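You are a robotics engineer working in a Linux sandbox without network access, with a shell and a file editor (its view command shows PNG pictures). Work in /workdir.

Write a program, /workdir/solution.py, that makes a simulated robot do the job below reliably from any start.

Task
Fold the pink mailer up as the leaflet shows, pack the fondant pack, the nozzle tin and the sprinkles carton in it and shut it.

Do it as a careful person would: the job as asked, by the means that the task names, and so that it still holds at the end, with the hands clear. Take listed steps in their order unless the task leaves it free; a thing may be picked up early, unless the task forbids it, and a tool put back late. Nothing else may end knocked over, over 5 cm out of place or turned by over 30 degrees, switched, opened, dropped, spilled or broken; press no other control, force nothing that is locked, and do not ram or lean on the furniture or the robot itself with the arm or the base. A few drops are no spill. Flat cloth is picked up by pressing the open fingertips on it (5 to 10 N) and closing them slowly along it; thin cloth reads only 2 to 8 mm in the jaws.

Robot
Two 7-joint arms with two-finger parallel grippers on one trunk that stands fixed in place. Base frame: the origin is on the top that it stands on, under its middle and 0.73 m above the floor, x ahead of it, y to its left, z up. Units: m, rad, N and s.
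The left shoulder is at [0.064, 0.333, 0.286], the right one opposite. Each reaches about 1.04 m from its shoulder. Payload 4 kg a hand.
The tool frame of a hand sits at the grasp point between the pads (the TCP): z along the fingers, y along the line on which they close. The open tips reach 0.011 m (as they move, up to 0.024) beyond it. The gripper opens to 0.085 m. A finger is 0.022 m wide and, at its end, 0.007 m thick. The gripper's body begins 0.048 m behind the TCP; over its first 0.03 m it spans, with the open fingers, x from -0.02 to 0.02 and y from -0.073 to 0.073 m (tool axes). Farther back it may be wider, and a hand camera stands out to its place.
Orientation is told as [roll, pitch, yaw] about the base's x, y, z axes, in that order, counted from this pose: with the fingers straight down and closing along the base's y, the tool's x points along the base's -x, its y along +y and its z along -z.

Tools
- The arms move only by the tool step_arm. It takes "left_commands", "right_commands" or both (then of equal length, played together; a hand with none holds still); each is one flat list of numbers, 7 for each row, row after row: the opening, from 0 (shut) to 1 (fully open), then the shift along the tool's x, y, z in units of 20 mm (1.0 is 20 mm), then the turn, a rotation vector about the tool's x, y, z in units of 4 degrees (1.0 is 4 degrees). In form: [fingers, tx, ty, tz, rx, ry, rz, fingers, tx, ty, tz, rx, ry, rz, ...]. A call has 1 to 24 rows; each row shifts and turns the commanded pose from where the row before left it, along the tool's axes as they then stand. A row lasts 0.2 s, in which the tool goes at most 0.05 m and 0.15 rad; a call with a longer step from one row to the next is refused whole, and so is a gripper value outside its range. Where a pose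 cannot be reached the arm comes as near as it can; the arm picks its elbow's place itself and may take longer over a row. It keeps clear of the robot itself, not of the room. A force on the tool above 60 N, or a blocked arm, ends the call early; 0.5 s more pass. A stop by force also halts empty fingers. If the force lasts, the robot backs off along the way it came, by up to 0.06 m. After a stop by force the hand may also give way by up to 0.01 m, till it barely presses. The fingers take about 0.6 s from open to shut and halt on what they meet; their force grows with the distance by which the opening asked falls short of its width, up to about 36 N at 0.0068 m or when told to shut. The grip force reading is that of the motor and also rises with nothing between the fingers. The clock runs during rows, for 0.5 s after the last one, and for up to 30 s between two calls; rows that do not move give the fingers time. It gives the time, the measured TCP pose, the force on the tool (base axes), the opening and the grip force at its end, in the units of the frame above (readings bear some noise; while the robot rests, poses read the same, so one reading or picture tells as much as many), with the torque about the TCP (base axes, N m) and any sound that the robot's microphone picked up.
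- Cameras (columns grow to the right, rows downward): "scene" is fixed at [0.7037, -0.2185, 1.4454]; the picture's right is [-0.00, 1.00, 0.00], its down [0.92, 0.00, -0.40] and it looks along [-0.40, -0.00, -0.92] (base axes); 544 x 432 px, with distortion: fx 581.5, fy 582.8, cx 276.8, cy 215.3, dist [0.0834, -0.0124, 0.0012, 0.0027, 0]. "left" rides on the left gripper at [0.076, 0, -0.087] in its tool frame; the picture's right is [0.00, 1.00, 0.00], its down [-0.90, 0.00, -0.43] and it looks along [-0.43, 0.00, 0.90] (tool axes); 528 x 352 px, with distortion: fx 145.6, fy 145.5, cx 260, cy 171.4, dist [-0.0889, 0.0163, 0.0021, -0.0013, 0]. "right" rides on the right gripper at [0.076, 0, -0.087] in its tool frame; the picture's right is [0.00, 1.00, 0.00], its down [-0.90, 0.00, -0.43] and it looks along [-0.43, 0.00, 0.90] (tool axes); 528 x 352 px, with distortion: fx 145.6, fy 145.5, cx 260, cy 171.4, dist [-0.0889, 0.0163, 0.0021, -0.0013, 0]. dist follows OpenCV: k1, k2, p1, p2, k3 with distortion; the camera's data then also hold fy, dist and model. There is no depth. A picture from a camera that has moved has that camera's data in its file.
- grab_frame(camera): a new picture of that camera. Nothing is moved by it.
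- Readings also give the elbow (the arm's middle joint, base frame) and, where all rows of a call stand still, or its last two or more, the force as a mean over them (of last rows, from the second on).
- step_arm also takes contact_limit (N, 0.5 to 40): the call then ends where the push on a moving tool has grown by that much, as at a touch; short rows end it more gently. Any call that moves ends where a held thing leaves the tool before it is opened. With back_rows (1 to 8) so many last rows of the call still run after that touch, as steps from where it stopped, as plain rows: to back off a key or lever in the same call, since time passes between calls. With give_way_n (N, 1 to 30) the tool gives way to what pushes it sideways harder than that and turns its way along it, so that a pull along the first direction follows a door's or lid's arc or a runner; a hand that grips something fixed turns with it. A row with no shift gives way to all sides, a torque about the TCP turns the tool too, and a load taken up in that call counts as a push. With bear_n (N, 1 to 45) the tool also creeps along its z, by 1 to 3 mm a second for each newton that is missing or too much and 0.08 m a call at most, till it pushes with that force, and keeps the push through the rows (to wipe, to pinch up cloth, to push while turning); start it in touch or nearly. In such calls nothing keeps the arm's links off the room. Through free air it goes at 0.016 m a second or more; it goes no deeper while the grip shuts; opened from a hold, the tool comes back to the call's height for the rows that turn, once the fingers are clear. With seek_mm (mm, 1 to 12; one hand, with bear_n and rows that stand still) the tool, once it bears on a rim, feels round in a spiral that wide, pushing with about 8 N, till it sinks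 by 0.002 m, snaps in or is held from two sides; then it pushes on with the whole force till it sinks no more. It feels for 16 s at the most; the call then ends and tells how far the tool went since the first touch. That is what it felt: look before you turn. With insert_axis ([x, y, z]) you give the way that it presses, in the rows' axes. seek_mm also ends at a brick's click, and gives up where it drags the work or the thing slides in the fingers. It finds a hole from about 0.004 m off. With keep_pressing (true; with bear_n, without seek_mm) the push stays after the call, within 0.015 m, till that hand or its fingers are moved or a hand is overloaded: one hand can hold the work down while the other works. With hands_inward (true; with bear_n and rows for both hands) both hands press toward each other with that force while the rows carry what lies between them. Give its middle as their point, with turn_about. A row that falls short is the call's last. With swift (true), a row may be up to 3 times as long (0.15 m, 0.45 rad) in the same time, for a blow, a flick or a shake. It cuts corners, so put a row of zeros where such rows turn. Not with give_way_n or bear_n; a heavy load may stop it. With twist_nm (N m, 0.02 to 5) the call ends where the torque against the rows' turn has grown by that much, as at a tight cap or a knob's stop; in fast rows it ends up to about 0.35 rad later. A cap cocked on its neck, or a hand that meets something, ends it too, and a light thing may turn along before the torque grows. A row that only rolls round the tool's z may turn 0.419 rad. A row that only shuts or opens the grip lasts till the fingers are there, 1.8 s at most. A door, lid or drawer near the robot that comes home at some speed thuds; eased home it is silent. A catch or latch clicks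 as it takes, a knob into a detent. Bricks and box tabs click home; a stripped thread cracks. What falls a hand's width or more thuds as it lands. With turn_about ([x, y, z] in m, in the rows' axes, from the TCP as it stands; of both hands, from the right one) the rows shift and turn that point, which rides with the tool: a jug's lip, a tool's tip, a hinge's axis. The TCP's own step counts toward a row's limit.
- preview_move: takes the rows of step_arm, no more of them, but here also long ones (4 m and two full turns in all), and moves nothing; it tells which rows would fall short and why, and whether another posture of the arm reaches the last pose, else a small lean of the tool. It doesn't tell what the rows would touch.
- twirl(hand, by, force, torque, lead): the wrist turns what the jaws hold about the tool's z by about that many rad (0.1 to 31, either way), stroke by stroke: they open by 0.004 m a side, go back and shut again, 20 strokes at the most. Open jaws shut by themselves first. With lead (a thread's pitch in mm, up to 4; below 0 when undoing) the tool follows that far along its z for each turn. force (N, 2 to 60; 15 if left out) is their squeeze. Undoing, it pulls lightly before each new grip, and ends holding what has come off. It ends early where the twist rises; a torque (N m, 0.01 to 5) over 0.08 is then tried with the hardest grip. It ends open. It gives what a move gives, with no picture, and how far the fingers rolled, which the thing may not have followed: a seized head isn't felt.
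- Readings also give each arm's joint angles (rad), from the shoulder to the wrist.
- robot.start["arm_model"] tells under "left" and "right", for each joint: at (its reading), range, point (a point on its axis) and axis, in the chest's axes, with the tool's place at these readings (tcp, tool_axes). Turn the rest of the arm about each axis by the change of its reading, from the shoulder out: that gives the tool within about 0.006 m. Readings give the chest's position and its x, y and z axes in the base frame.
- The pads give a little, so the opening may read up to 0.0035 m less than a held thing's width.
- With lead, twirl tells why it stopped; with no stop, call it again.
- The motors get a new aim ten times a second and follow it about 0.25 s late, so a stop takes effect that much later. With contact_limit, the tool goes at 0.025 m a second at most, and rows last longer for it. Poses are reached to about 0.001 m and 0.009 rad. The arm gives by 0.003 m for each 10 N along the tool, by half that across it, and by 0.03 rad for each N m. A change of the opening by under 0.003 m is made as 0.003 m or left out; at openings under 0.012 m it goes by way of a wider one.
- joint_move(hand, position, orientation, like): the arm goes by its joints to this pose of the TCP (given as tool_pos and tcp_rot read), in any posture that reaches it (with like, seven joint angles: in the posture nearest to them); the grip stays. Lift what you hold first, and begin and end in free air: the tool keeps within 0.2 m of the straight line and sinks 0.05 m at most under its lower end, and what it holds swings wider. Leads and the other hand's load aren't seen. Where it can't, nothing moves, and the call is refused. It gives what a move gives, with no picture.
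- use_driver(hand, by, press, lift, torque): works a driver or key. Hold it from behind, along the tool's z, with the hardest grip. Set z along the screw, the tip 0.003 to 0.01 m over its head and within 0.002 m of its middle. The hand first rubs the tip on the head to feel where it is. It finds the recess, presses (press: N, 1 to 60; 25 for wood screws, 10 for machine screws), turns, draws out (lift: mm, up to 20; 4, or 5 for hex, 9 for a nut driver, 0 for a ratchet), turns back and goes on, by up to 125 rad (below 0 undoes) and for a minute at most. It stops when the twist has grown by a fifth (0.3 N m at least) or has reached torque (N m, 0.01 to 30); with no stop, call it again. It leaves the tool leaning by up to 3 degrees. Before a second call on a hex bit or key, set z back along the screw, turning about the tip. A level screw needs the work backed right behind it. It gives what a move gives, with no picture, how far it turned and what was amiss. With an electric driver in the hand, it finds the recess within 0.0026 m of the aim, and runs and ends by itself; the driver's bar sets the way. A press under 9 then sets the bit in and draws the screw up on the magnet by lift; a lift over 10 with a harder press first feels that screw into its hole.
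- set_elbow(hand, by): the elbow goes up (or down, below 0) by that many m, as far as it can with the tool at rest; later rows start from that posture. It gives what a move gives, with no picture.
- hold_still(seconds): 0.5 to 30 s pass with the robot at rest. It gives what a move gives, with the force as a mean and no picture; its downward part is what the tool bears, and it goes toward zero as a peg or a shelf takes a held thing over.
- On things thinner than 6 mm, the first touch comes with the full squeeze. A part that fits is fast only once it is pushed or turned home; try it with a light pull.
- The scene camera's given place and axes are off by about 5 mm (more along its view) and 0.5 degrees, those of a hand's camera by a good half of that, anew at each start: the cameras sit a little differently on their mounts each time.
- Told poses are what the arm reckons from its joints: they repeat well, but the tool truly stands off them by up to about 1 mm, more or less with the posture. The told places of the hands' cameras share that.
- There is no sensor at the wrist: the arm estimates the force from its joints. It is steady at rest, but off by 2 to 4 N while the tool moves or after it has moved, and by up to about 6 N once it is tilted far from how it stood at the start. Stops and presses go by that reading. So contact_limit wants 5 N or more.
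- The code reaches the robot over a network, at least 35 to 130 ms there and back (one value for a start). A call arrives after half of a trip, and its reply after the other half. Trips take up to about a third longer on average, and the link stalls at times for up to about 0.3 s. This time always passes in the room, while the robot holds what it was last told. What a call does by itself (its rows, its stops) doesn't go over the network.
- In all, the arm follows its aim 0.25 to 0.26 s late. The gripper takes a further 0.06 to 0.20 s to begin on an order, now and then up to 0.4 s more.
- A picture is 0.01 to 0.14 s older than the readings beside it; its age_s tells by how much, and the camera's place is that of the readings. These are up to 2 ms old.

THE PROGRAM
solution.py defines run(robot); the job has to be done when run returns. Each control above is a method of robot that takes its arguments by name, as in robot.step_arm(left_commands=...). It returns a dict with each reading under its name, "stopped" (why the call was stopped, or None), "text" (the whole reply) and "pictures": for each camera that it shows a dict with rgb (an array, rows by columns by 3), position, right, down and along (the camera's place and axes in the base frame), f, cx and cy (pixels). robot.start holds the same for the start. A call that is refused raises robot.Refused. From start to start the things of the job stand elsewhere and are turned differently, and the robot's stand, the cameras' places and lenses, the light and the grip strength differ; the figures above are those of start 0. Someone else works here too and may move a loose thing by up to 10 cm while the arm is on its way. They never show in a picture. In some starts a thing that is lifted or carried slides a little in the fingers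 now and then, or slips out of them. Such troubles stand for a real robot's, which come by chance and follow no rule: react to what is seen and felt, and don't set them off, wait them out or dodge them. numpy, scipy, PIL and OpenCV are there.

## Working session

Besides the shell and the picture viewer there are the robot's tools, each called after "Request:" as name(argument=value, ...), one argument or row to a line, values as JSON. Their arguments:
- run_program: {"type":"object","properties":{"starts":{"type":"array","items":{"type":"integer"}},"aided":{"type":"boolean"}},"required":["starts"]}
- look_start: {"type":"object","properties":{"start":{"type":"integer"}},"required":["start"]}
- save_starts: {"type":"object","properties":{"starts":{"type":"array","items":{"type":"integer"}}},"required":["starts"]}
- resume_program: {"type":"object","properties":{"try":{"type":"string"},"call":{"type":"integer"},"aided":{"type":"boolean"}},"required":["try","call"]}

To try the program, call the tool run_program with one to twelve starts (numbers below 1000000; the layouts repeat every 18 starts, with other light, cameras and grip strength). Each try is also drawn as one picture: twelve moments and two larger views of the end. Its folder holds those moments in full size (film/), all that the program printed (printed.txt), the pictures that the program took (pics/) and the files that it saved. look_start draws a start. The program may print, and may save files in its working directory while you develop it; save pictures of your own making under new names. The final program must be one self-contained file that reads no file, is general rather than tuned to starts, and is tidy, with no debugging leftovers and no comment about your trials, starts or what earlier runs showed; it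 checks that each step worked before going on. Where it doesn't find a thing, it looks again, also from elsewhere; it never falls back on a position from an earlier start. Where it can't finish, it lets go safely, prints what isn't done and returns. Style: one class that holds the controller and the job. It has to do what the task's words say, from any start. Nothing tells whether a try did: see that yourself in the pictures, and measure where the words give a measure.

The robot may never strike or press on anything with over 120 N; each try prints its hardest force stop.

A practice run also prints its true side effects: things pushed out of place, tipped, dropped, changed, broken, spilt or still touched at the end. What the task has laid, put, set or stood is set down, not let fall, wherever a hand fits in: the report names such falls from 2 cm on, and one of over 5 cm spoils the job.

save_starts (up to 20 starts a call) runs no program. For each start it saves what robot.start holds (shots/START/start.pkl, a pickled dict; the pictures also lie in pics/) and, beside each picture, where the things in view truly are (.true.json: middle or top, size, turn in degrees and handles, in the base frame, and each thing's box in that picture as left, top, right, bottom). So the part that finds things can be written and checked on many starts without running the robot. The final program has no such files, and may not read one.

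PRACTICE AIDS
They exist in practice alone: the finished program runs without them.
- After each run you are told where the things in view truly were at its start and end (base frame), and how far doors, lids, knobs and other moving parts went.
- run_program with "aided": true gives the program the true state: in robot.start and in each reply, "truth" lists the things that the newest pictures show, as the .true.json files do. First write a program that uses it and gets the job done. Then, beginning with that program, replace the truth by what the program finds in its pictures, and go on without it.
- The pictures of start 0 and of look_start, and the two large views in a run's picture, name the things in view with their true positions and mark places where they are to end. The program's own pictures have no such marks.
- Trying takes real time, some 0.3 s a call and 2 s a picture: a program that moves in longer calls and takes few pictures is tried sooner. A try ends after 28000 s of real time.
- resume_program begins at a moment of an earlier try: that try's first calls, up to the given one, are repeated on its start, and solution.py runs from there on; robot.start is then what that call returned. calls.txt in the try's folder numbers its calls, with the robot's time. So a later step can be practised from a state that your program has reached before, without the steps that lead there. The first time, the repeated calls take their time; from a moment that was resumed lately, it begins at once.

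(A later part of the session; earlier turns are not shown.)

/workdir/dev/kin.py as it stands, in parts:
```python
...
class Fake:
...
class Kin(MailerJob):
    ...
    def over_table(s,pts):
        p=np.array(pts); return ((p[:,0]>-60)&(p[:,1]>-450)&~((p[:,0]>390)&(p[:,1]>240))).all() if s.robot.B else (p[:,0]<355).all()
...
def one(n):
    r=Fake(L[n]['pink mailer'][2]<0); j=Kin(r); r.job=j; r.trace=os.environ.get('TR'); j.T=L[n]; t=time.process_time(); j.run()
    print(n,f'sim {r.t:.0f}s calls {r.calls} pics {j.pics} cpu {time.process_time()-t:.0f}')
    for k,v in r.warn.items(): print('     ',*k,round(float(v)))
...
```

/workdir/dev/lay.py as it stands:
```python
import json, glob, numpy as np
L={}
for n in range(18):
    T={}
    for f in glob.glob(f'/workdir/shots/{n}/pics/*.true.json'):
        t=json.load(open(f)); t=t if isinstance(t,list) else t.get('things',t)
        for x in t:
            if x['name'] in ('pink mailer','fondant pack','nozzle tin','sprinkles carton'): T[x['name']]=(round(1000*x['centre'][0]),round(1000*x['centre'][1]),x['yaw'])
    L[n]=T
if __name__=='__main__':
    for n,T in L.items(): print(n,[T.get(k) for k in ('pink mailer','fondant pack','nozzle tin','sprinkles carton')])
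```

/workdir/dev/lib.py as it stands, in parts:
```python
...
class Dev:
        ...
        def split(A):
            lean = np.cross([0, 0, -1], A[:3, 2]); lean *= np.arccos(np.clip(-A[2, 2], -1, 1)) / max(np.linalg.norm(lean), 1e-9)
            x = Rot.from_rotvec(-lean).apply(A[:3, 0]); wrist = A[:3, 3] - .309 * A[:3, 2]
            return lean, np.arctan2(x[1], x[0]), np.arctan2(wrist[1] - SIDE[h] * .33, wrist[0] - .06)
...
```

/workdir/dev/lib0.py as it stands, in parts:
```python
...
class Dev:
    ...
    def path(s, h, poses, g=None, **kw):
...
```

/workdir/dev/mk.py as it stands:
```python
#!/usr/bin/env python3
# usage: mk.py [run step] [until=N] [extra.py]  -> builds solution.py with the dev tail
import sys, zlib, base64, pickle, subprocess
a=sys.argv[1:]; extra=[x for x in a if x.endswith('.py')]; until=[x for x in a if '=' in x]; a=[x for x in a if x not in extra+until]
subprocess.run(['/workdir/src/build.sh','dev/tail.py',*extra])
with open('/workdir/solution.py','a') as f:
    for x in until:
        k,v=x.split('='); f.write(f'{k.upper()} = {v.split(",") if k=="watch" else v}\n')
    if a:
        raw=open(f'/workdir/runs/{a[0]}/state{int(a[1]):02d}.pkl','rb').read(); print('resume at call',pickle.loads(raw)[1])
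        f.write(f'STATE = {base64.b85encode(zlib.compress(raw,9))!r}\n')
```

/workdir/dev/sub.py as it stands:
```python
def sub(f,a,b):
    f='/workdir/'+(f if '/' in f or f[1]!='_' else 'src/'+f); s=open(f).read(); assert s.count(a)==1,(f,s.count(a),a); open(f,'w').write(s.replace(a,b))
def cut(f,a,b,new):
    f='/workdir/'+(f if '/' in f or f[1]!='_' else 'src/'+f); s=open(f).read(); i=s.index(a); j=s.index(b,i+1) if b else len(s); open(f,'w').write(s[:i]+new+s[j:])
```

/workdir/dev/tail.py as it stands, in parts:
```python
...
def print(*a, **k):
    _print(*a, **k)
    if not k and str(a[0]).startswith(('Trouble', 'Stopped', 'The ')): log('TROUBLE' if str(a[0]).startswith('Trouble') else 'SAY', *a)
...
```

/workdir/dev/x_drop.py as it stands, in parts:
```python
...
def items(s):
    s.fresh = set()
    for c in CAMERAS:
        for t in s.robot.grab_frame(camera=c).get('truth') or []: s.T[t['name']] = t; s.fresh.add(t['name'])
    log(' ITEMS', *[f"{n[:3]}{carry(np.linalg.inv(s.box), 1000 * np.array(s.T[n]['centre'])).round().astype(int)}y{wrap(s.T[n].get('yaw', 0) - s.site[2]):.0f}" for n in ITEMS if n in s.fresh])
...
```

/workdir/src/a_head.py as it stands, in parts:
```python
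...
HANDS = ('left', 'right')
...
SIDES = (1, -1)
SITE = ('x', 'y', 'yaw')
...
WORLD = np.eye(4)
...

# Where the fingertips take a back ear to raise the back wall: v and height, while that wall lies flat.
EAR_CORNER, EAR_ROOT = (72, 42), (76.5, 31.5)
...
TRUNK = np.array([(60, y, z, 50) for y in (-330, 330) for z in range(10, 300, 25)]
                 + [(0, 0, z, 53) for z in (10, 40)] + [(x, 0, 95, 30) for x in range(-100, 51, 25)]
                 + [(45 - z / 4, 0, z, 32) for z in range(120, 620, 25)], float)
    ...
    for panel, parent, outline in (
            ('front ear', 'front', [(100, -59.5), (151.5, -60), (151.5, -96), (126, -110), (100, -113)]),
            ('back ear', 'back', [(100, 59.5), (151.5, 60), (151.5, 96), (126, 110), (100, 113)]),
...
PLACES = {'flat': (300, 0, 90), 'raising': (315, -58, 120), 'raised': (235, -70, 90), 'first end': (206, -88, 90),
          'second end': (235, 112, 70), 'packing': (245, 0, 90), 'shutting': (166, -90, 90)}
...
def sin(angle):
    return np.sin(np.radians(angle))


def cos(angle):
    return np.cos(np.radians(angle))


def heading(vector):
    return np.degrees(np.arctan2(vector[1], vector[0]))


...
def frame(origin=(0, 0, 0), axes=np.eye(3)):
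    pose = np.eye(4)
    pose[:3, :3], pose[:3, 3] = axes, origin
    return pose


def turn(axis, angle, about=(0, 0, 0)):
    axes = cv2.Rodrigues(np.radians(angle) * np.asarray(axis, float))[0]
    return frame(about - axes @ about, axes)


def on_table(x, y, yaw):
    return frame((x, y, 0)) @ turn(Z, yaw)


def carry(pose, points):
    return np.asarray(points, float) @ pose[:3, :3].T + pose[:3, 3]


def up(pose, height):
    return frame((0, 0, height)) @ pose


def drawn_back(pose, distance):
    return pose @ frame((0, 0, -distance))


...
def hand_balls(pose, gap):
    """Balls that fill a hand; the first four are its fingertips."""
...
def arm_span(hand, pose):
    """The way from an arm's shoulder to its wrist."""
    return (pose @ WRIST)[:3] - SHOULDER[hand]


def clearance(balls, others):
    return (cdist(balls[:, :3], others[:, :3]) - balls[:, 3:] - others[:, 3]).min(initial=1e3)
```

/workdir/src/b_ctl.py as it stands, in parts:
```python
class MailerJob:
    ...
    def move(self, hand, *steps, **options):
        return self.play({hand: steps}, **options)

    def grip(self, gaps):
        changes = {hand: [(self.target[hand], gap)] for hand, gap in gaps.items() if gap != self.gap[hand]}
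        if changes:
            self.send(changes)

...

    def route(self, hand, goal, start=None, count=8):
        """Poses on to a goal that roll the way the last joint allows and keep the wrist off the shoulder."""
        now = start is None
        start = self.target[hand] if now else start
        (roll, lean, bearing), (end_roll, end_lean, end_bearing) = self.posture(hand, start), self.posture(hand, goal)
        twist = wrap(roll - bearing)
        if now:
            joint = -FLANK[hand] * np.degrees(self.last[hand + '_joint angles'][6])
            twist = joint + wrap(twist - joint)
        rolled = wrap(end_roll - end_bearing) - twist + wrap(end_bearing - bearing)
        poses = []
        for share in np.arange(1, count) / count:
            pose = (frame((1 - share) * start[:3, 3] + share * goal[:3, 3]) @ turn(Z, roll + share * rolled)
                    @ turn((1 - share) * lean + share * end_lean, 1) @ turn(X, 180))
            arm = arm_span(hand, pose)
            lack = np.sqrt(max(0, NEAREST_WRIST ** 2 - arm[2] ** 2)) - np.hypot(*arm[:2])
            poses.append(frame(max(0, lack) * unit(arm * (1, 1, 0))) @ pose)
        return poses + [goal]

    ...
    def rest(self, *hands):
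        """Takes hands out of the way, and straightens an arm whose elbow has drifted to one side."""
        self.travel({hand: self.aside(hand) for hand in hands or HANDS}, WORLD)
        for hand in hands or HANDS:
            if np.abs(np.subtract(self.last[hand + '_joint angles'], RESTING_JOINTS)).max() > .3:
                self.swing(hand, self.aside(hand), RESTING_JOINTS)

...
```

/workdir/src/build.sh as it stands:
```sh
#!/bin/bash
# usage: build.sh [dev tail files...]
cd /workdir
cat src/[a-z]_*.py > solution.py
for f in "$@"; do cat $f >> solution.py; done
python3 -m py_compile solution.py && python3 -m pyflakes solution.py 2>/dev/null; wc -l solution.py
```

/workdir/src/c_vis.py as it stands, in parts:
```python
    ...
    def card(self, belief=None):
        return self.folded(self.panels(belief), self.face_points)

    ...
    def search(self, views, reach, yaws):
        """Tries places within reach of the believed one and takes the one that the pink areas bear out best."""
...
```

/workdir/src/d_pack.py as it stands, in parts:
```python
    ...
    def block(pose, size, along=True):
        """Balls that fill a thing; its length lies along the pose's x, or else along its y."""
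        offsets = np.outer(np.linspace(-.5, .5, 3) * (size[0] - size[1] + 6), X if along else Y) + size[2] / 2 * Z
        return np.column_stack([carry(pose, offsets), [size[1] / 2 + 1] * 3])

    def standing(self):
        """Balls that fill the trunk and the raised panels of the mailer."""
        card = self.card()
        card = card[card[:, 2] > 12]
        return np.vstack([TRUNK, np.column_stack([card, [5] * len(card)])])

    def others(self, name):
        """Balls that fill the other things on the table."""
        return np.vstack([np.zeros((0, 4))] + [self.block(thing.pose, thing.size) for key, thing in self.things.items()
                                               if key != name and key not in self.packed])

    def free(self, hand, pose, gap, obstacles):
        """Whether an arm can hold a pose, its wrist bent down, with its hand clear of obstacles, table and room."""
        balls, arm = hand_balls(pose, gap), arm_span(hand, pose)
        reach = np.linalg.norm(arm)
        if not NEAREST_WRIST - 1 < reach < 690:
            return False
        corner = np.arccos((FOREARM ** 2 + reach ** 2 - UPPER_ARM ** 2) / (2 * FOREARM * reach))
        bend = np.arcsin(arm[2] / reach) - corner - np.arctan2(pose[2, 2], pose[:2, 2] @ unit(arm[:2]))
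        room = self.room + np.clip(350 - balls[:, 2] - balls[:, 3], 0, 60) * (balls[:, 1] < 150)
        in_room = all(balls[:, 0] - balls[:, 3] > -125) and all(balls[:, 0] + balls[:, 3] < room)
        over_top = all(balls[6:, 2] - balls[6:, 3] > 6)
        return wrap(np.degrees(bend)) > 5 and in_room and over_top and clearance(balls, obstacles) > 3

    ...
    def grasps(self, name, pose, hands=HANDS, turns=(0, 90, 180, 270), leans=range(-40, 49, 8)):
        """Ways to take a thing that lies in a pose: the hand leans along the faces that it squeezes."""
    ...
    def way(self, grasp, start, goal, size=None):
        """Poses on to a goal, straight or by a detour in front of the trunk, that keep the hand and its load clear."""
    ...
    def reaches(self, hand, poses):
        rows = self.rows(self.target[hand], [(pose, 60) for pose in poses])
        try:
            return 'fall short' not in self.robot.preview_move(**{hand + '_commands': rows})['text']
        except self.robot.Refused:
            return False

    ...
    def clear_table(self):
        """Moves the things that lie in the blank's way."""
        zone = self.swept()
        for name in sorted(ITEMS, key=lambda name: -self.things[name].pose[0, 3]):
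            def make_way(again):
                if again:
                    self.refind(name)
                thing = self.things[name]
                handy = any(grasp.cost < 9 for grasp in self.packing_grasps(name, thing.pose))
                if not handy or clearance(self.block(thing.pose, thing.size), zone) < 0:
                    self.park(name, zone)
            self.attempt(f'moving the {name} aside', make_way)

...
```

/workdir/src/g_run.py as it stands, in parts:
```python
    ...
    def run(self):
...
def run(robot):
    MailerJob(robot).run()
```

View /workdir/v/m.png

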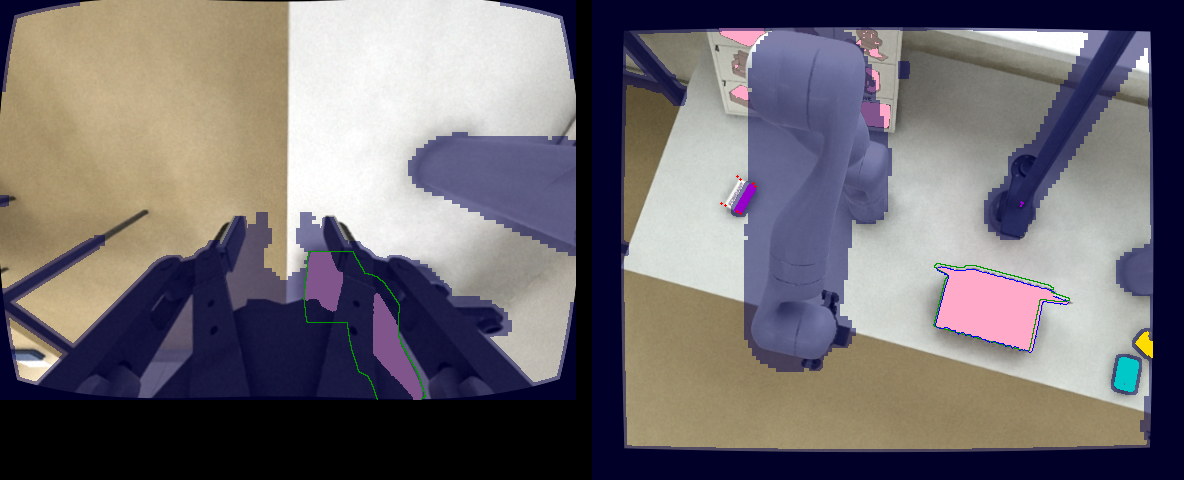

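```bash
cd /workdir; cat dev/kin.py; ls dev; nproc
```

```text
"""Kinematic dry run: no physics, no pictures."""
import os, sys, glob, time, inspect, pickle, numpy as np
exec(''.join(open(f).read() for f in sorted(glob.glob('/workdir/src/[a-z]_*.py'))))
from lay import L
from ik import Arm
ARM={h:Arm(h) for h in HANDS}
np.set_printoptions(precision=0, suppress=True, linewidth=220)
L[0]['sprinkles carton']=(6,182,-155); L[17].setdefault('nozzle tin',(250,150,30))
def elbow(h,P):
    S=SHOULDER[h]; W=(P@WRIST)[:3]; d=np.linalg.norm(W-S); a=(420**2-314**2+d*d)/(2*d); n=unit(W-S); r=np.sqrt(max(0,420**2-a*a)); e=unit(Z-n*n[2])
    return S+a*n+r*e, W, d
def q67(h,P):
    E,W,d=elbow(h,P); f=unit(W-E); z=P[:3,2]; q6=np.degrees(np.arccos(np.clip(f@z,-1,1)))
    ax=unit(np.cross(f,z)); ref=np.cross(ax,z)*-1
    return q6, -np.degrees(np.arctan2(np.cross(ref,P[:3,0])@z, ref@P[:3,0]))
class Fake:
    class Refused(Exception): pass
    def __init__(s,B):
        s.B=B; s.P={h:MailerJob.aside(h) for h in HANDS}; s.g=dict.fromkeys(HANDS,85.); s.t=0; s.calls=0; s.q={h:s.home(h) for h in HANDS}; s.trace=None; s.warn={}; s.job=None; s.start=s.reply(); s.log=[]
    def home(s,h):
        q=np.array([0,.2,0,2,0,1,-1.6]); return ARM[h].ik(q,s.P[h],200)[0]
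    def joint_move(s,hand,position,orientation,like):
        s.P[hand]=frame(1000*np.array(position),Rotation.from_euler('xyz',orientation).as_matrix()@FINGERS_DOWN); q=ARM[hand].ik(np.array(like),s.P[hand],200)[0]; s.t+=1+abs(q-s.q[hand]).max()*2; s.q[hand]=q; return s.reply()
    def reply(s,text=''):
        r=dict(stopped=None,text=text,time=s.t)
        for h in HANDS:
            g=s.g[h]
            if g<1: g=s.width(h)
            r.update({h+'_tool_pos':s.P[h][:3,3]/1000,h+'_tcp_rot':Rotation.from_matrix(s.P[h][:3,:3]@FINGERS_DOWN).as_euler('xyz'),h+'_opening':g/1000,h+'_ft_force':[0,0,36],h+'_elbow':ARM[h].fk(s.q[h])[2][3]/1000,h+'_joint angles':list(s.q[h])})
        return r
    def width(s,h):
        for f in inspect.stack(0):
            if f.function=='pick_up': return f.frame.f_locals['grasp'].width
        return s.job.held[1].width if s.job and s.job.held else 3
    def where(s):
        st=[f for f in inspect.stack(0) if f.filename=='<string>' and f.function not in ('send','play','move','travel','lift','grip','attempt','step','run','<lambda>','rest','approach')]
        return '<'.join(f.function for f in st[:2])
    def w(s,kind,h,val,worst):
        k=(s.where(),kind,h); s.warn[k]=worst(s.warn.get(k,val),val)
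    def walk(s,kw):
        P=dict(s.P); rows={h:np.reshape(kw[h+'_commands'],(-1,7)) for h in HANDS if h+'_commands' in kw}
        for i in range(len(next(iter(rows.values())))):
            for h,r in rows.items(): P[h]=P[h]@frame(r[i,1:4]*20,Rotation.from_rotvec(np.radians(r[i,4:]*4)).as_matrix())
            yield dict(P),{h:r[i] for h,r in rows.items()}
    def preview_move(s,**kw):
        q=dict(s.q)
        for P,rows in s.walk(kw):
            for h in rows:
                q[h],e=ARM[h].ik(q[h],P[h]); J=ARM[h].fk(q[h])[2]; O=ARM[HANDS[h=='left']].fk(q[HANDS[h=='left']])[2]
                A=np.array([(*p,45) for i in (1,3,5) for p in np.linspace(J[i],J[i+2] if i<5 else J[6],8)]); B=np.array([(*p,50) for i in (1,3) for p in np.linspace(O[i],O[i+2],8)])
                if e>2 or clearance(A,B)<3 or clearance(A,TRUNK[24:])<3: return dict(text='would fall short')
        return dict(text='every row is in reach')
    def step_arm(s,**kw):
        s.calls+=1; s.t+=.7
        for P,rows in s.walk(kw):
            s.t+=.2; s.P=P
            for h,r in rows.items():
                assert np.linalg.norm(r[1:4])*20<=50 and np.radians(np.linalg.norm(r[4:])*4)<=.15 and 0<=r[0]<=1, r
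                s.g[h]=r[0]*85; old=s.q[h]; s.q[h],e=ARM[h].ik(old,P[h]); J=ARM[h].fk(s.q[h])[2]; E,W=J[3],J[5]; d=np.linalg.norm(W-SHOULDER[h]); q=np.degrees(s.q[h]); b=hand_balls(P[h],s.g[h]); o=HANDS[h=='left']
                if d<247: s.w('near',h,d,min)
                if d>700: s.w('far',h,d,max)
                if e>1: s.w('SHORT',h,e,max)
                for i,lim in ((2,95),(4,165),(5,113),(6,168)):
                    if abs(q[i])>lim: s.w(f'q{i+1}',h,abs(q[i]),max)
                if abs(s.q[h]-old).max()>.6: s.w('jerk',h,np.degrees(abs(s.q[h]-old).max()),max)
                z=(b[6:,2]-b[6:,3]).min()
                if z<0: s.w('table',h,z,min)
                c=clearance(b,hand_balls(P[o],s.g[o]))
                if c<4: s.w('hands',h,c,min)
                c=clearance(b,TRUNK)
                if c<3: s.w('trunk',h,c,min)
                arm=np.array([(*p,50) for p in np.linspace(E,W,8)]+[(*p,50) for p in np.linspace(W,W+200*P[h][:3,2],8)])
                Eo,Wo=ARM[o].fk(s.q[o])[2][[3,5]]; c=clearance(arm,np.array([(*p,50) for p in np.linspace(Eo,Wo,8)]+[(*p,50) for p in np.linspace(Wo,Wo+100*P[o][:3,2],4)]))
                if c<3: s.w('arms',h,c,min)
                if s.B:
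                    A=np.vstack([arm,b,[(*p,50) for p in np.linspace(SHOULDER[h],E,8)]]); c=(np.hypot(np.maximum(467-A[:,0],0),np.maximum(np.abs(A[:,2]-382)-28,0))-A[:,3]).min()
                    if c<20: s.w('sill',h,c,min)
                j=s.job
                if j.things:
                    near=[(clearance(b,j.block(t.pose,t.size)),n) for n,t in j.things.items() if n not in j.packed and not any(f.frame.f_locals.get('name')==n for f in inspect.stack(0) if f.function in ('park','pack'))] if P[h][2,3]<130 else []
                    if near and min(near)[0]<3: s.w('item',h,min(near)[0],min)
            if s.trace and os.environ.get('ALL') and any(s.trace==f.function for f in inspect.stack(0)): print('     ',s.where(),*[(h[0],np.degrees(s.q[h]),P[h][:3,3],ARM[h].fk(s.q[h])[2][5],ARM[h].fk(s.q[h])[2][3]) for h in rows])
        if s.trace and s.trace in s.where(): print('  ',s.where(),*[(h[0],np.degrees(s.q[h]),ARM[h].fk(s.q[h])[2][3]) for h in rows])
        return s.reply('click click')
    def hold_still(s,seconds): s.t+=seconds; return s.reply()
    def set_elbow(s,hand,by):
        a=ARM[hand]; q=s.q[hand]; z0=a.fk(q)[2][3,2]; s.t+=2
        for i in range(100):
            t,R,P,A=a.fk(q); n=np.linalg.svd(np.vstack([np.cross(A,(t-P)/1000).T,A.T]))[2][-1]; g=np.cross(A[:3],P[3]-P[:3])[:,2]@n[:3]; new,e=a.ik(np.clip(q+.03*n*np.sign(g),a.lo,a.hi),s.P[hand])
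            if e>1 or a.fk(new)[2][3,2]<=P[3,2]+.01 or P[3,2]>z0+1000*by: break
            q=new
        s.q[hand]=q; return s.reply()
class Kin(MailerJob):
    def survey(s):
        T=s.T; s.belief.update(zip(('x','y','yaw'),map(float,T['pink mailer']))); s.room=450 if s.robot.B else 700
        for n in ITEMS: s.things[n]=SimpleNamespace(pose=on_table(*T[n]),size=ITEMS[n][0],misfit=0)
    def over_table(s,pts):
        p=np.array(pts); return ((p[:,0]>-60)&(p[:,1]>-450)&~((p[:,0]>390)&(p[:,1]>240))).all() if s.robot.B else (p[:,0]<355).all()
    def photo(s,*c): s.pics+=len(c); return []
    pics=0
    def look(s,cameras=HANDS,*a,**k): s.pics+=len(cameras); return [],0
    def gauge(s,name,*a): return s.belief[name]
    def find(s,*a): pass
    def fit_thing(s,name,*a): return s.things[name]
    def sight(s,name,hand,st=(0,)):
        s.travel({hand:aim((0,22,110),-90,(0,-14),50)}); return np.array([ITEMS[name][2],4])
    def pick_up(s,name,g):
        print(f'   pick {name[:3]} at {s.things[name].pose[:2,3]} {g.hand} angle {g.angle} lean {np.degrees(np.arcsin(-g.hold[0,2])):.0f} cost {g.cost:.0f} for {inspect.stack(0)[1].function}'); super().pick_up(name,g)
def one(n):
    r=Fake(L[n]['pink mailer'][2]<0); j=Kin(r); r.job=j; r.trace=os.environ.get('TR'); j.T=L[n]; t=time.process_time(); j.run()
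    print(n,f'sim {r.t:.0f}s calls {r.calls} pics {j.pics} cpu {time.process_time()-t:.0f}')
    for k,v in r.warn.items(): print('     ',*k,round(float(v)))
if __name__=='__main__':
    for n in map(int,sys.argv[1:]): one(n)
ang.py
bench.py
cam.py
e1.py
e10.py
e11.py
e12.py
e13.py
e14.py
e15.py
e16.py
e17.py
e18.py
e19.py
e2.py
e20.py
e21.py
e22.py
e23.py
e24.py
e25.py
e26.py
e27.py
e28.py
e29.py
e3.py
e30.py
e31.py
e32.py
e33.py
e34.py
e35.py
e36.py
e4.py
e5.py
e6.py
e7.py
e8.py
e9.py
ik.py
k2.py
kin.py
lay.py
lg.sh
lib.py
lib0.py
mid.py
mk.py
mont.py
o1.py
o2.py
o3.py
o4.py
o5.py
o6.py
off.py
p1.py
plain_075.py
rep.py
st.py
sub.py
t.py
t2.py
tail.py
tl.sh
x1.py
x2.py
x_drop.py
x_nudge.py
2
```

```bash
cd /workdir; cat > /tmp/t4.py <<'E'
import re,glob
for f in sorted(glob.glob('/workdir/runs/0[67]*/log.txt')):
    L=open(f).read().split('\n'); last=None
    for i,l in enumerate(L):
        if l.startswith('TROUBLE') and 'not where it was' in l:
            fit=[x for x in L[max(0,i-8):i] if x.startswith(' FIT')]; pick=[x for x in L[max(0,i-14):i] if x.startswith(' PICK')]
            if fit and pick:
                a=re.search(r'at \[\s*(\S+)\s+(\S+?)\s*\]',pick[-1]); b=re.findall(r'array\(\[\s*([-\d.]+)\s*,\s*([-\d.]+)',fit[-1])
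                if b: print(f[14:25],pick[-1].split()[1],a[1],a[2],'->',b[-1],len(fit),'park' in pick[-1].split('for')[-1], fit[-1].rsplit(',',1)[-1])
E
python3 /tmp/t4.py; grep -h "mailer has moved" runs/0[67]*/log.txt | sort | uniq -c
```

```text
062_start19 fondant 191.1 -456.1 -> ('165.', '-548.') 1 False  -72.0)
062_start7/ sprinkles 290. -355. -> ('291.', '-353.') 2 False  150.0)
062_start7/ sprinkles 292.1 -353.2 -> ('291.', '-353.') 2 False  150.0)
062_start7/ sprinkles 292.1 -353. -> ('291.', '-353.') 2 False  150.0)
062_start7/ sprinkles 292. -353.1 -> ('291.', '-353.') 1 False  150.0)
062_start7/ sprinkles 292. -353. -> ('291.', '-353.') 2 False  150.0)
065_start42 fondant 290. 330. -> ('219.', '283.') 2 False  0.0)
065_start44 sprinkles 91.2 226.7 -> ('31.', '215.') 2 True  113.0)
065_start53 nozzle 290. 330. -> ('250.', '301.') 2 False  -179.0)
072_start56 sprinkles 111.4 136.6 -> ('136.', '206.') 1 True  -138.0)
072_start63 sprinkles 372. -106.4 -> ('339.', '-161.') 1 True  163.0)
072_start67 fondant 232.3 -523.7 -> ('288.', '-511.') 2 False  -51.0)
073_start64 nozzle 291.8 -358.8 -> ('312.', '-313.') 2 False  -115.0)
073_start75 nozzle 274.2 119.4 -> ('279.', '206.') 1 True  113.0)
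073_start76 nozzle 184.9 180.4 -> ('254.', '215.') 1 True  -122.0)
073_start83 sprinkles 55.5 106. -> ('71.', '99.') 1 True  -153.0)
073_start84 sprinkles 112.9 64.7 -> ('169.', '98.') 1 True  -132.0)
074_start79 fondant 239.3 -415.9 -> ('187.', '-404.') 1 False  -4.0)
074_start81 fondant 43. 568.7 -> ('127.', '610.') 1 False  30.0)
074_start84 sprinkles 220. 380. -> ('287.', '391.') 1 False  -121.0)
074_start86 fondant 290. -330. -> ('242.', '-296.') 2 False  0.0)
074_start87 sprinkles 289.2 329.7 -> ('221.', '322.') 1 False  -180.0)
074_start89 nozzle 194.6 160.8 -> ('236.', '201.') 1 True  -138.0)
      3 TROUBLE Trouble while rolling a side wall in: the mailer has moved.
```

```bash
cd /workdir/dev; cat > mc.py <<'E'
"""Monte Carlo of shifted and dropped things, kinematics only."""
import sys, io, contextlib
src=open('kin.py').read().split('def one(n)')[0].replace("for f in inspect.stack(0):\n            if f.function=='pick_up'","for f in inspect.stack(0):\n            if f.function=='pick_up' and 'grasp' in f.frame.f_locals")
exec(src)
class Quick(Fake):
    def w(s,kind,h,val,worst):
        if kind in ('SHORT','item','table','trunk','sill'): Fake.w(s,kind,h,val,worst)
class MC(Kin):
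    def steps(s):
        st=super().steps()
        def built(again):
            s.rest(); s.belief.update(zip(SITE,map(float,PLACES['packing']))); s.belief.update(front=90.,back=88.)
            for k in SIDES: s.belief.update({('outer',k):90.,('rim',k):88.,('inner',k):92.,('front ear',k):90.,('back ear',k):90.})
        return st[:2]+[('build',built)]+st[7:10]
    def valid(s,name,pose,gap):
        t=s.things[name]; b=s.block(pose,t.size); card=s.card()
        return (s.over_table(carry(pose,list(itertools.product((-40,40),(-22,22),[0])))) and clearance(b,s.others(name))>gap and clearance(b,TRUNK)>gap
                and clearance(b,np.column_stack([card,[5]*len(card)]))>gap and -90<pose[0,3] and abs(pose[1,3])<680)
    def pick_up(s,name,g):
        s.count+=1
        if s.count==s.when and s.kind=='shift':
            t=s.things[name]
            for _ in range(200):
                a=s.rng.uniform(0,360); pose=frame(s.rng.uniform(50,100)*np.array([cos(a),sin(a),0]))@t.pose
                if s.valid(name,pose,s.rng.uniform(5,25)):
                    s.grip({g.hand:g.gap}); s.move(g.hand,*g.there,base=WORLD); t.pose=pose; t.close_views=[]; s.event=(name,pose[:2,3].round(),round(heading(pose[:,0]))); raise RuntimeError('shifted')
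        super().pick_up(name,g)
        if s.count==s.when and s.kind=='drop':
            t=s.things[name]; k=s.rng.integers(0,len(g.onward)); s.move(g.hand,*g.onward[:k+1],base=WORLD); P=g.onward[k]@np.linalg.inv(g.hold)@turn(Z,-g.angle)
            if s.rng.random()<.3: t.size=(t.size[0],t.size[2],t.size[1])
            for _ in range(200):
                pose=on_table(*P[:2,3]+s.rng.normal(0,12,2),heading(P[:,0])+s.rng.normal(0,12)); b=s.block(pose,t.size)
                if clearance(b,s.others(name))>0 and clearance(b,s.standing())>0: break
            t.pose=pose; s.held=None; s.event=(name,pose[:2,3].round(),round(heading(pose[:,0])),t.size); raise RuntimeError('dropped')
    def refind(s,name): pass
    def attempt(s,what,step,hands=HANDS,tries=9): return super().attempt(what,step,hands,3)
    def rescue(s,name): return False
def sample(seed,show=False):
    rng=np.random.default_rng(seed); n=int(rng.integers(18)); r=Quick(L[n]['pink mailer'][2]<0); j=MC(r); r.job=j; j.T=L[n]; j.rng=rng; j.count=0; j.event=None
    j.when=int(rng.integers(1,6)); j.kind=['shift','shift','drop'][rng.integers(3)]; out=io.StringIO()
    with contextlib.redirect_stdout(out): j.run()
    o=out.getvalue(); ok='Stopped' not in o
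    print(seed,'OK ' if ok else 'FAIL',n,'B' if r.B else 'A',j.kind,j.when,j.event,j.count,[(k[0],k[1],round(float(v))) for k,v in r.warn.items()],'' if ok else [l for l in o.split('\n') if l.startswith('Trouble')][-1],flush=True)
    if show: print(o); print({k:(t.pose[:2,3],round(heading(t.pose[:,0]))) for k,t in j.things.items()},j.packed)
    return j
if __name__=='__main__':
    if sys.argv[1]=='show':
        for k in sys.argv[2:]: sample(int(k),True)
    else:
        for seed in range(int(sys.argv[1]),int(sys.argv[2])): sample(seed)
E
time OMP_NUM_THREADS=1 python3 mc.py 0 4; (OMP_NUM_THREADS=1 OPENBLAS_NUM_THREADS=1 nohup python3 mc.py 4 150 > /tmp/mc1.txt 2>&1 &); (OMP_NUM_THREADS=1 OPENBLAS_NUM_THREADS=1 nohup python3 mc.py 150 300 > /tmp/mc2.txt 2>&1 &)
```

```text
0 OK  15 A shift 4 ('nozzle tin', array([304., 418.]), 0) 6 [] 
1 OK  8 A drop 3 ('fondant pack', array([ 239., -179.]), 5, (75, 24, 42)) 6 [] 
2 OK  15 A shift 2 ('nozzle tin', array([149., 153.]), -65) 6 [] 
3 OK  14 A shift 1 ('nozzle tin', array([144., 297.]), -98) 7 [] 
real	0m29.300s
user	0m28.415s
sys	0m0.283s
```

```bash
sleep 570; cat /tmp/mc1.txt /tmp/mc2.txt | wc -l; cat /tmp/mc1.txt /tmp/mc2.txt | grep -v "OK .* \[\] $" | cut -c1-260
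```

```text
168
19 OK  10 B shift 3 ('fondant pack', array([ 99., 597.]), -101) 6 [('where<w', 'sill', 10)] 
24 OK  6 B drop 2 ('sprinkles carton', array([ 214., -287.]), 58, (72, 38, 25)) 7 [('where<w', 'sill', 10)] 
36 OK  6 B shift 1 ('fondant pack', array([297., 381.]), 84) 6 [('where<w', 'sill', 10)] 
40 OK  10 B shift 4 ('nozzle tin', array([ 339., -374.]), -120) 6 [('where<w', 'sill', 10)] 
51 OK  6 B drop 5 ('nozzle tin', array([271., 320.]), -13, (70, 22, 40)) 7 [('where<w', 'sill', 10)] 
56 OK  6 B shift 4 ('fondant pack', array([237., 297.]), 0) 7 [('where<w', 'sill', 10)] 
59 OK  14 A drop 3 ('sprinkles carton', array([239., 360.]), 23, (72, 25, 38)) 7 [('where<w', 'item', 1)] 
76 OK  10 B shift 5 ('sprinkles carton', array([255., 302.]), 180) 6 [('where<w', 'sill', 10)] 
162 OK  9 B drop 1 ('sprinkles carton', array([ 347., -161.]), -178, (72, 38, 25)) 6 [('where<w', 'sill', 19)] 
165 OK  10 B drop 3 ('fondant pack', array([239., 323.]), -177, (75, 42, 24)) 6 [('where<w', 'sill', 10)] 
168 OK  6 B shift 2 ('sprinkles carton', array([ 179., -292.]), 62) 7 [('where<w', 'sill', -20)] 
172 OK  6 B drop 1 ('fondant pack', array([281., 350.]), -12, (75, 42, 24)) 6 [('where<w', 'sill', 10)] 
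174 OK  6 B shift 5 ('nozzle tin', array([317., 372.]), 0) 7 [('where<w', 'sill', 10)] 
178 OK  10 B shift 4 ('nozzle tin', array([ 378., -353.]), -120) 6 [('where<w', 'sill', 10)] 
184 OK  6 B shift 1 ('fondant pack', array([302., 393.]), 84) 6 [('where<w', 'sill', 10)] 
187 OK  10 B shift 2 ('sprinkles carton', array([  -5., -134.]), 60) 6 [('where<w', 'sill', 10)] 
218 OK  10 B drop 5 ('sprinkles carton', array([269., 264.]), 178, (72, 38, 25)) 6 [('where<w', 'sill', 10)] 
221 OK  6 B shift 3 ('nozzle tin', array([  82., -154.]), -70) 7 [('where<w', 'sill', 10)] 
223 OK  6 B shift 5 ('nozzle tin', array([225., 346.]), 0) 7 [('where<w', 'sill', 10)] 
```

```bash
sleep 400; cat /tmp/mc1.txt /tmp/mc2.txt | wc -l; cat /tmp/mc1.txt /tmp/mc2.txt | grep -v "OK .* \[\] $" | grep -v "'sill', 1[0-9])\] $" | cut -c1-260; cd /workdir/dev; python3 mc.py show 168 | cut -c1-200
```

```text
290
59 OK  14 A drop 3 ('sprinkles carton', array([239., 360.]), 23, (72, 25, 38)) 7 [('where<w', 'item', 1)] 
88 OK  9 B drop 2 ('nozzle tin', array([259., 257.]), -74, (70, 40, 22)) 6 [('where<w', 'item', 2)] 
168 OK  6 B shift 2 ('sprinkles carton', array([ 179., -292.]), 62) 7 [('where<w', 'sill', -20)] 
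261 FAIL 8 A shift 2 ('sprinkles carton', array([  7., 193.]), 119) 4 [] Trouble while packing the sprinkles carton: there is no way to move the sprinkles carton.
168 OK  6 B shift 2 ('sprinkles carton', array([ 179., -292.]), 62) 7 [('where<w', 'sill', -20)] 
   pick fon at [296. 324.] left angle 0 lean 16 cost 4 for pick_up
Trouble while moving the sprinkles carton aside: shifted.
   pick spr at [ 179. -292.] right angle 0 lean 32 cost 12 for pick_up
   pick noz at [  14. -106.] left angle 0 lean 8 cost 26 for pick_up
   pick fon at [290. 330.] left angle 0 lean 8 cost 0 for pick_up
   pick noz at [255. 405.] left angle 0 lean 8 cost 0 for pick_up
   pick spr at [ 290. -355.] right angle 0 lean 8 cost 0 for pick_up
The mailer is folded, packed and shut.

{'fondant pack': (array([290., 330.]), 0), 'nozzle tin': (array([255., 405.]), 0), 'sprinkles carton': (array([ 290., -355.]), 60)} ['fondant pack', 'nozzle tin', 'sprinkles carton']
```

```bash
cd /workdir/dev; cat /tmp/mc1.txt /tmp/mc2.txt | grep -c OK; grep FAIL /tmp/mc?.txt | cut -c1-200; cat > /tmp/t5.py <<'E'
import sys; sys.argv=['mc.py','none']; sys.path.insert(0,'/workdir/dev')
exec(open('/workdir/dev/mc.py').read().split("if __name__")[0])
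j=sample(261,True); name='sprinkles carton'; t=j.things[name]
for g in sorted(j.grasps(name,t.pose),key=lambda g:g.cost):
    take=t.pose@turn(Z,g.angle)@g.hold; w=j.way(g,None,up(drawn_back(take,20),35))
    print(g.hand,g.angle,round(np.degrees(np.arcsin(-g.hold[0,2]))),round(g.cost),bool(w),w and j.reaches(g.hand,w+[take]))
E
python3 /tmp/t5.py | cut -c1-200
```

```text
294
/tmp/mc2.txt:261 FAIL 8 A shift 2 ('sprinkles carton', array([  7., 193.]), 119) 4 [] Trouble while packing the sprinkles carton: there is no way to move the sprinkles carton.
261 FAIL 8 A shift 2 ('sprinkles carton', array([  7., 193.]), 119) 4 [] Trouble while packing the sprinkles carton: there is no way to move the sprinkles carton.
   pick noz at [157. 322.] left angle 180 lean 48 cost 20 for pick_up
Trouble while moving the sprinkles carton aside: shifted.
   pick fon at [ 187. -383.] right angle 0 lean 24 cost 8 for pick_up
   pick noz at [290. 330.] left angle 180 lean 8 cost 0 for pick_up
Trouble while packing the sprinkles carton: there is no way to move the sprinkles carton.
Trouble while packing the sprinkles carton: there is no way to move the sprinkles carton.
Trouble while packing the sprinkles carton: there is no way to move the sprinkles carton.
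Stopped: packing the sprinkles carton keeps failing. Not done: packing the sprinkles carton.

{'fondant pack': (array([ 187., -383.]), 0), 'nozzle tin': (array([290., 330.]), 180), 'sprinkles carton': (array([  7., 193.]), 119)} ['fondant pack', 'nozzle tin']
left 180 24 8 True True
left 180 32 12 True True
right 0 -8 35 False None
right 0 -16 37 False None
right 0 0 41 False None
right 0 8 48 False None
right 0 16 62 False None
right 90 8 63 False None
right 90 16 64 False None
right 270 -8 71 False None
right 90 0 71 False None
right 270 0 71 False None
right 270 -16 72 False None
right 0 24 76 False None
right 90 -8 80 False None
```

```bash
cd /workdir; python3 - <<'E'
import sys; sys.path.insert(0,'dev')
from sub import *
sub('d_pack.py','''        """Moves the things that lie in the blank's way."""''','''        """Moves the things that lie in the blank's way, are awkward to take or would be shut in behind the lid."""''')
sub('d_pack.py','''                if not handy or clearance(self.block(thing.pose, thing.size), zone) < 0:''','''                behind = thing.pose[0, 3] < 150 and abs(thing.pose[1, 3]) < 330
                if not handy or behind or clearance(self.block(thing.pose, thing.size), zone) < 0:''')
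E
cd dev; cat > /tmp/t5.py <<'E'
import sys; sys.argv=['mc.py','none']; sys.path.insert(0,'/workdir/dev')
exec(open('/workdir/dev/mc.py').read().split("if __name__")[0])
def w(s,kind,h,val,worst):
    if kind=='sill' and val<5: print('SILL',h,round(val),[f.function for f in inspect.stack(0)][2:8],s.P[h][:3,3],ARM[h].fk(s.q[h])[2][[3,5]].ravel(),np.degrees(s.q[h]),file=sys.stderr)
Quick.w=w
sample(261); sample(168)
E
python3 /tmp/t5.py 2>&1 | cut -c1-230 | awk 'NR<4 || NR%4==0'
```

```text
261 OK  8 A shift 2 ('sprinkles carton', array([  7., 193.]), 119) 6 [] 
SILL right -4 ['send', 'play', 'travel', 'rest', 'park', 'make_way'] [ 310. -332.   95.] [ 291. -332.  638.  420. -236.  368.] [  1.  33. -19. 119.  24.  58.   4.]
SILL right -11 ['send', 'play', 'travel', 'rest', 'park', 'make_way'] [ 313. -331.   99.] [ 284. -340.  642.  427. -251.  376.] [ -1.  33. -18. 118.  21.  58.   3.]
SILL right -16 ['send', 'play', 'travel', 'rest', 'park', 'make_way'] [ 316. -330.  104.] [ 278. -348.  646.  431. -266.  384.] [ -3.  32. -17. 118.  18.  59.   2.]
SILL right -16 ['send', 'play', 'travel', 'rest', 'park', 'make_way'] [ 326. -328.  123.] [ 245. -367.  662.  432. -322.  414.] [-10.  27. -14. 117.   7.  57.  -6.]
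168 OK  6 B shift 2 ('sprinkles carton', array([ 179., -292.]), 62) 7 [] 
```

```bash
cd /workdir; python3 - <<'E'
import sys; sys.path.insert(0,'dev')
from sub import *
sub('b_ctl.py','''    def route(self, hand, goal, start=None, count=8):
        """Poses on to a goal that roll the way the last joint allows and keep the wrist off the shoulder."""
''','''    def overhang(self, balls):
        """How far balls stand out beyond the free room ahead, which is deeper below the height of a window sill."""
        room = self.room + np.clip(350 - balls[:, 2] - balls[:, 3], 0, 60) * (balls[:, 1] < 150)
        return max(0, *balls[:, 0] + balls[:, 3] - room)

    def route(self, hand, goal, start=None, count=8):
        """Poses on to a goal that roll the way the last joint allows and keep the wrist off shoulder and room."""
''')
sub('b_ctl.py','''            arm = arm_span(hand, pose)
            lack =''','''            pose[0, 3] -= self.overhang(hand_balls(pose, 0))
            arm = arm_span(hand, pose)
            lack =''')
sub('d_pack.py','''        room = self.room + np.clip(350 - balls[:, 2] - balls[:, 3], 0, 60) * (balls[:, 1] < 150)
        in_room = all(balls[:, 0] - balls[:, 3] > -125) and all(balls[:, 0] + balls[:, 3] < room)
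''','''        in_room = all(balls[:, 0] - balls[:, 3] > -125) and self.overhang(balls) < 1
''')
E
cd dev; (python3 /tmp/t5.py 2>&1 | cut -c1-230 | head -5) & python3 kin.py 5 6 9 10 | grep -v "pick \|hands" | tr '\n' ';' | tr -s ' ' | cut -c1-2500; wait
```

```text
261 OK  8 A shift 2 ('sprinkles carton', array([  7., 193.]), 119) 6 [] 
168 OK  6 B shift 2 ('sprinkles carton', array([ 179., -292.]), 62) 7 [] 
The mailer is folded, packed and shut.;5 sim 626s calls 289 pics 94 cpu 21; begin<fold_front q7 right 175; fold_front q7 right 172; finish<fold_front q7 right 171; stroke<raise_back sill right 12; latch<roll_in sill left 18; leave<lower_lid sill left 15; leave<lower_lid sill right 15;The mailer is folded, packed and shut.;6 sim 649s calls 302 pics 96 cpu 21; park<make_way sill right 16; begin<fold_front q7 right 169; stroke<raise_back sill right 12; latch<roll_in sill left 18; leave<lower_lid sill left 15; leave<lower_lid sill right 15;The mailer is folded, packed and shut.;9 sim 641s calls 295 pics 98 cpu 20; begin<fold_front q7 left 172; fold_front q7 left 173; finish<fold_front q7 left 170; stroke<raise_back sill right 12; latch<roll_in sill left 18; leave<lower_lid sill left 15; leave<lower_lid sill right 15;The mailer is folded, packed and shut.;10 sim 632s calls 291 pics 94 cpu 23; park<make_way sill right 16; begin<fold_front q7 right 170; stroke<raise_back sill right 12; latch<roll_in sill left 19; leave<lower_lid sill left 15; leave<lower_lid sill right 15;
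```

```bash
cd /workdir; python3 dev/mk.py
```

```text
1766 solution.py
```

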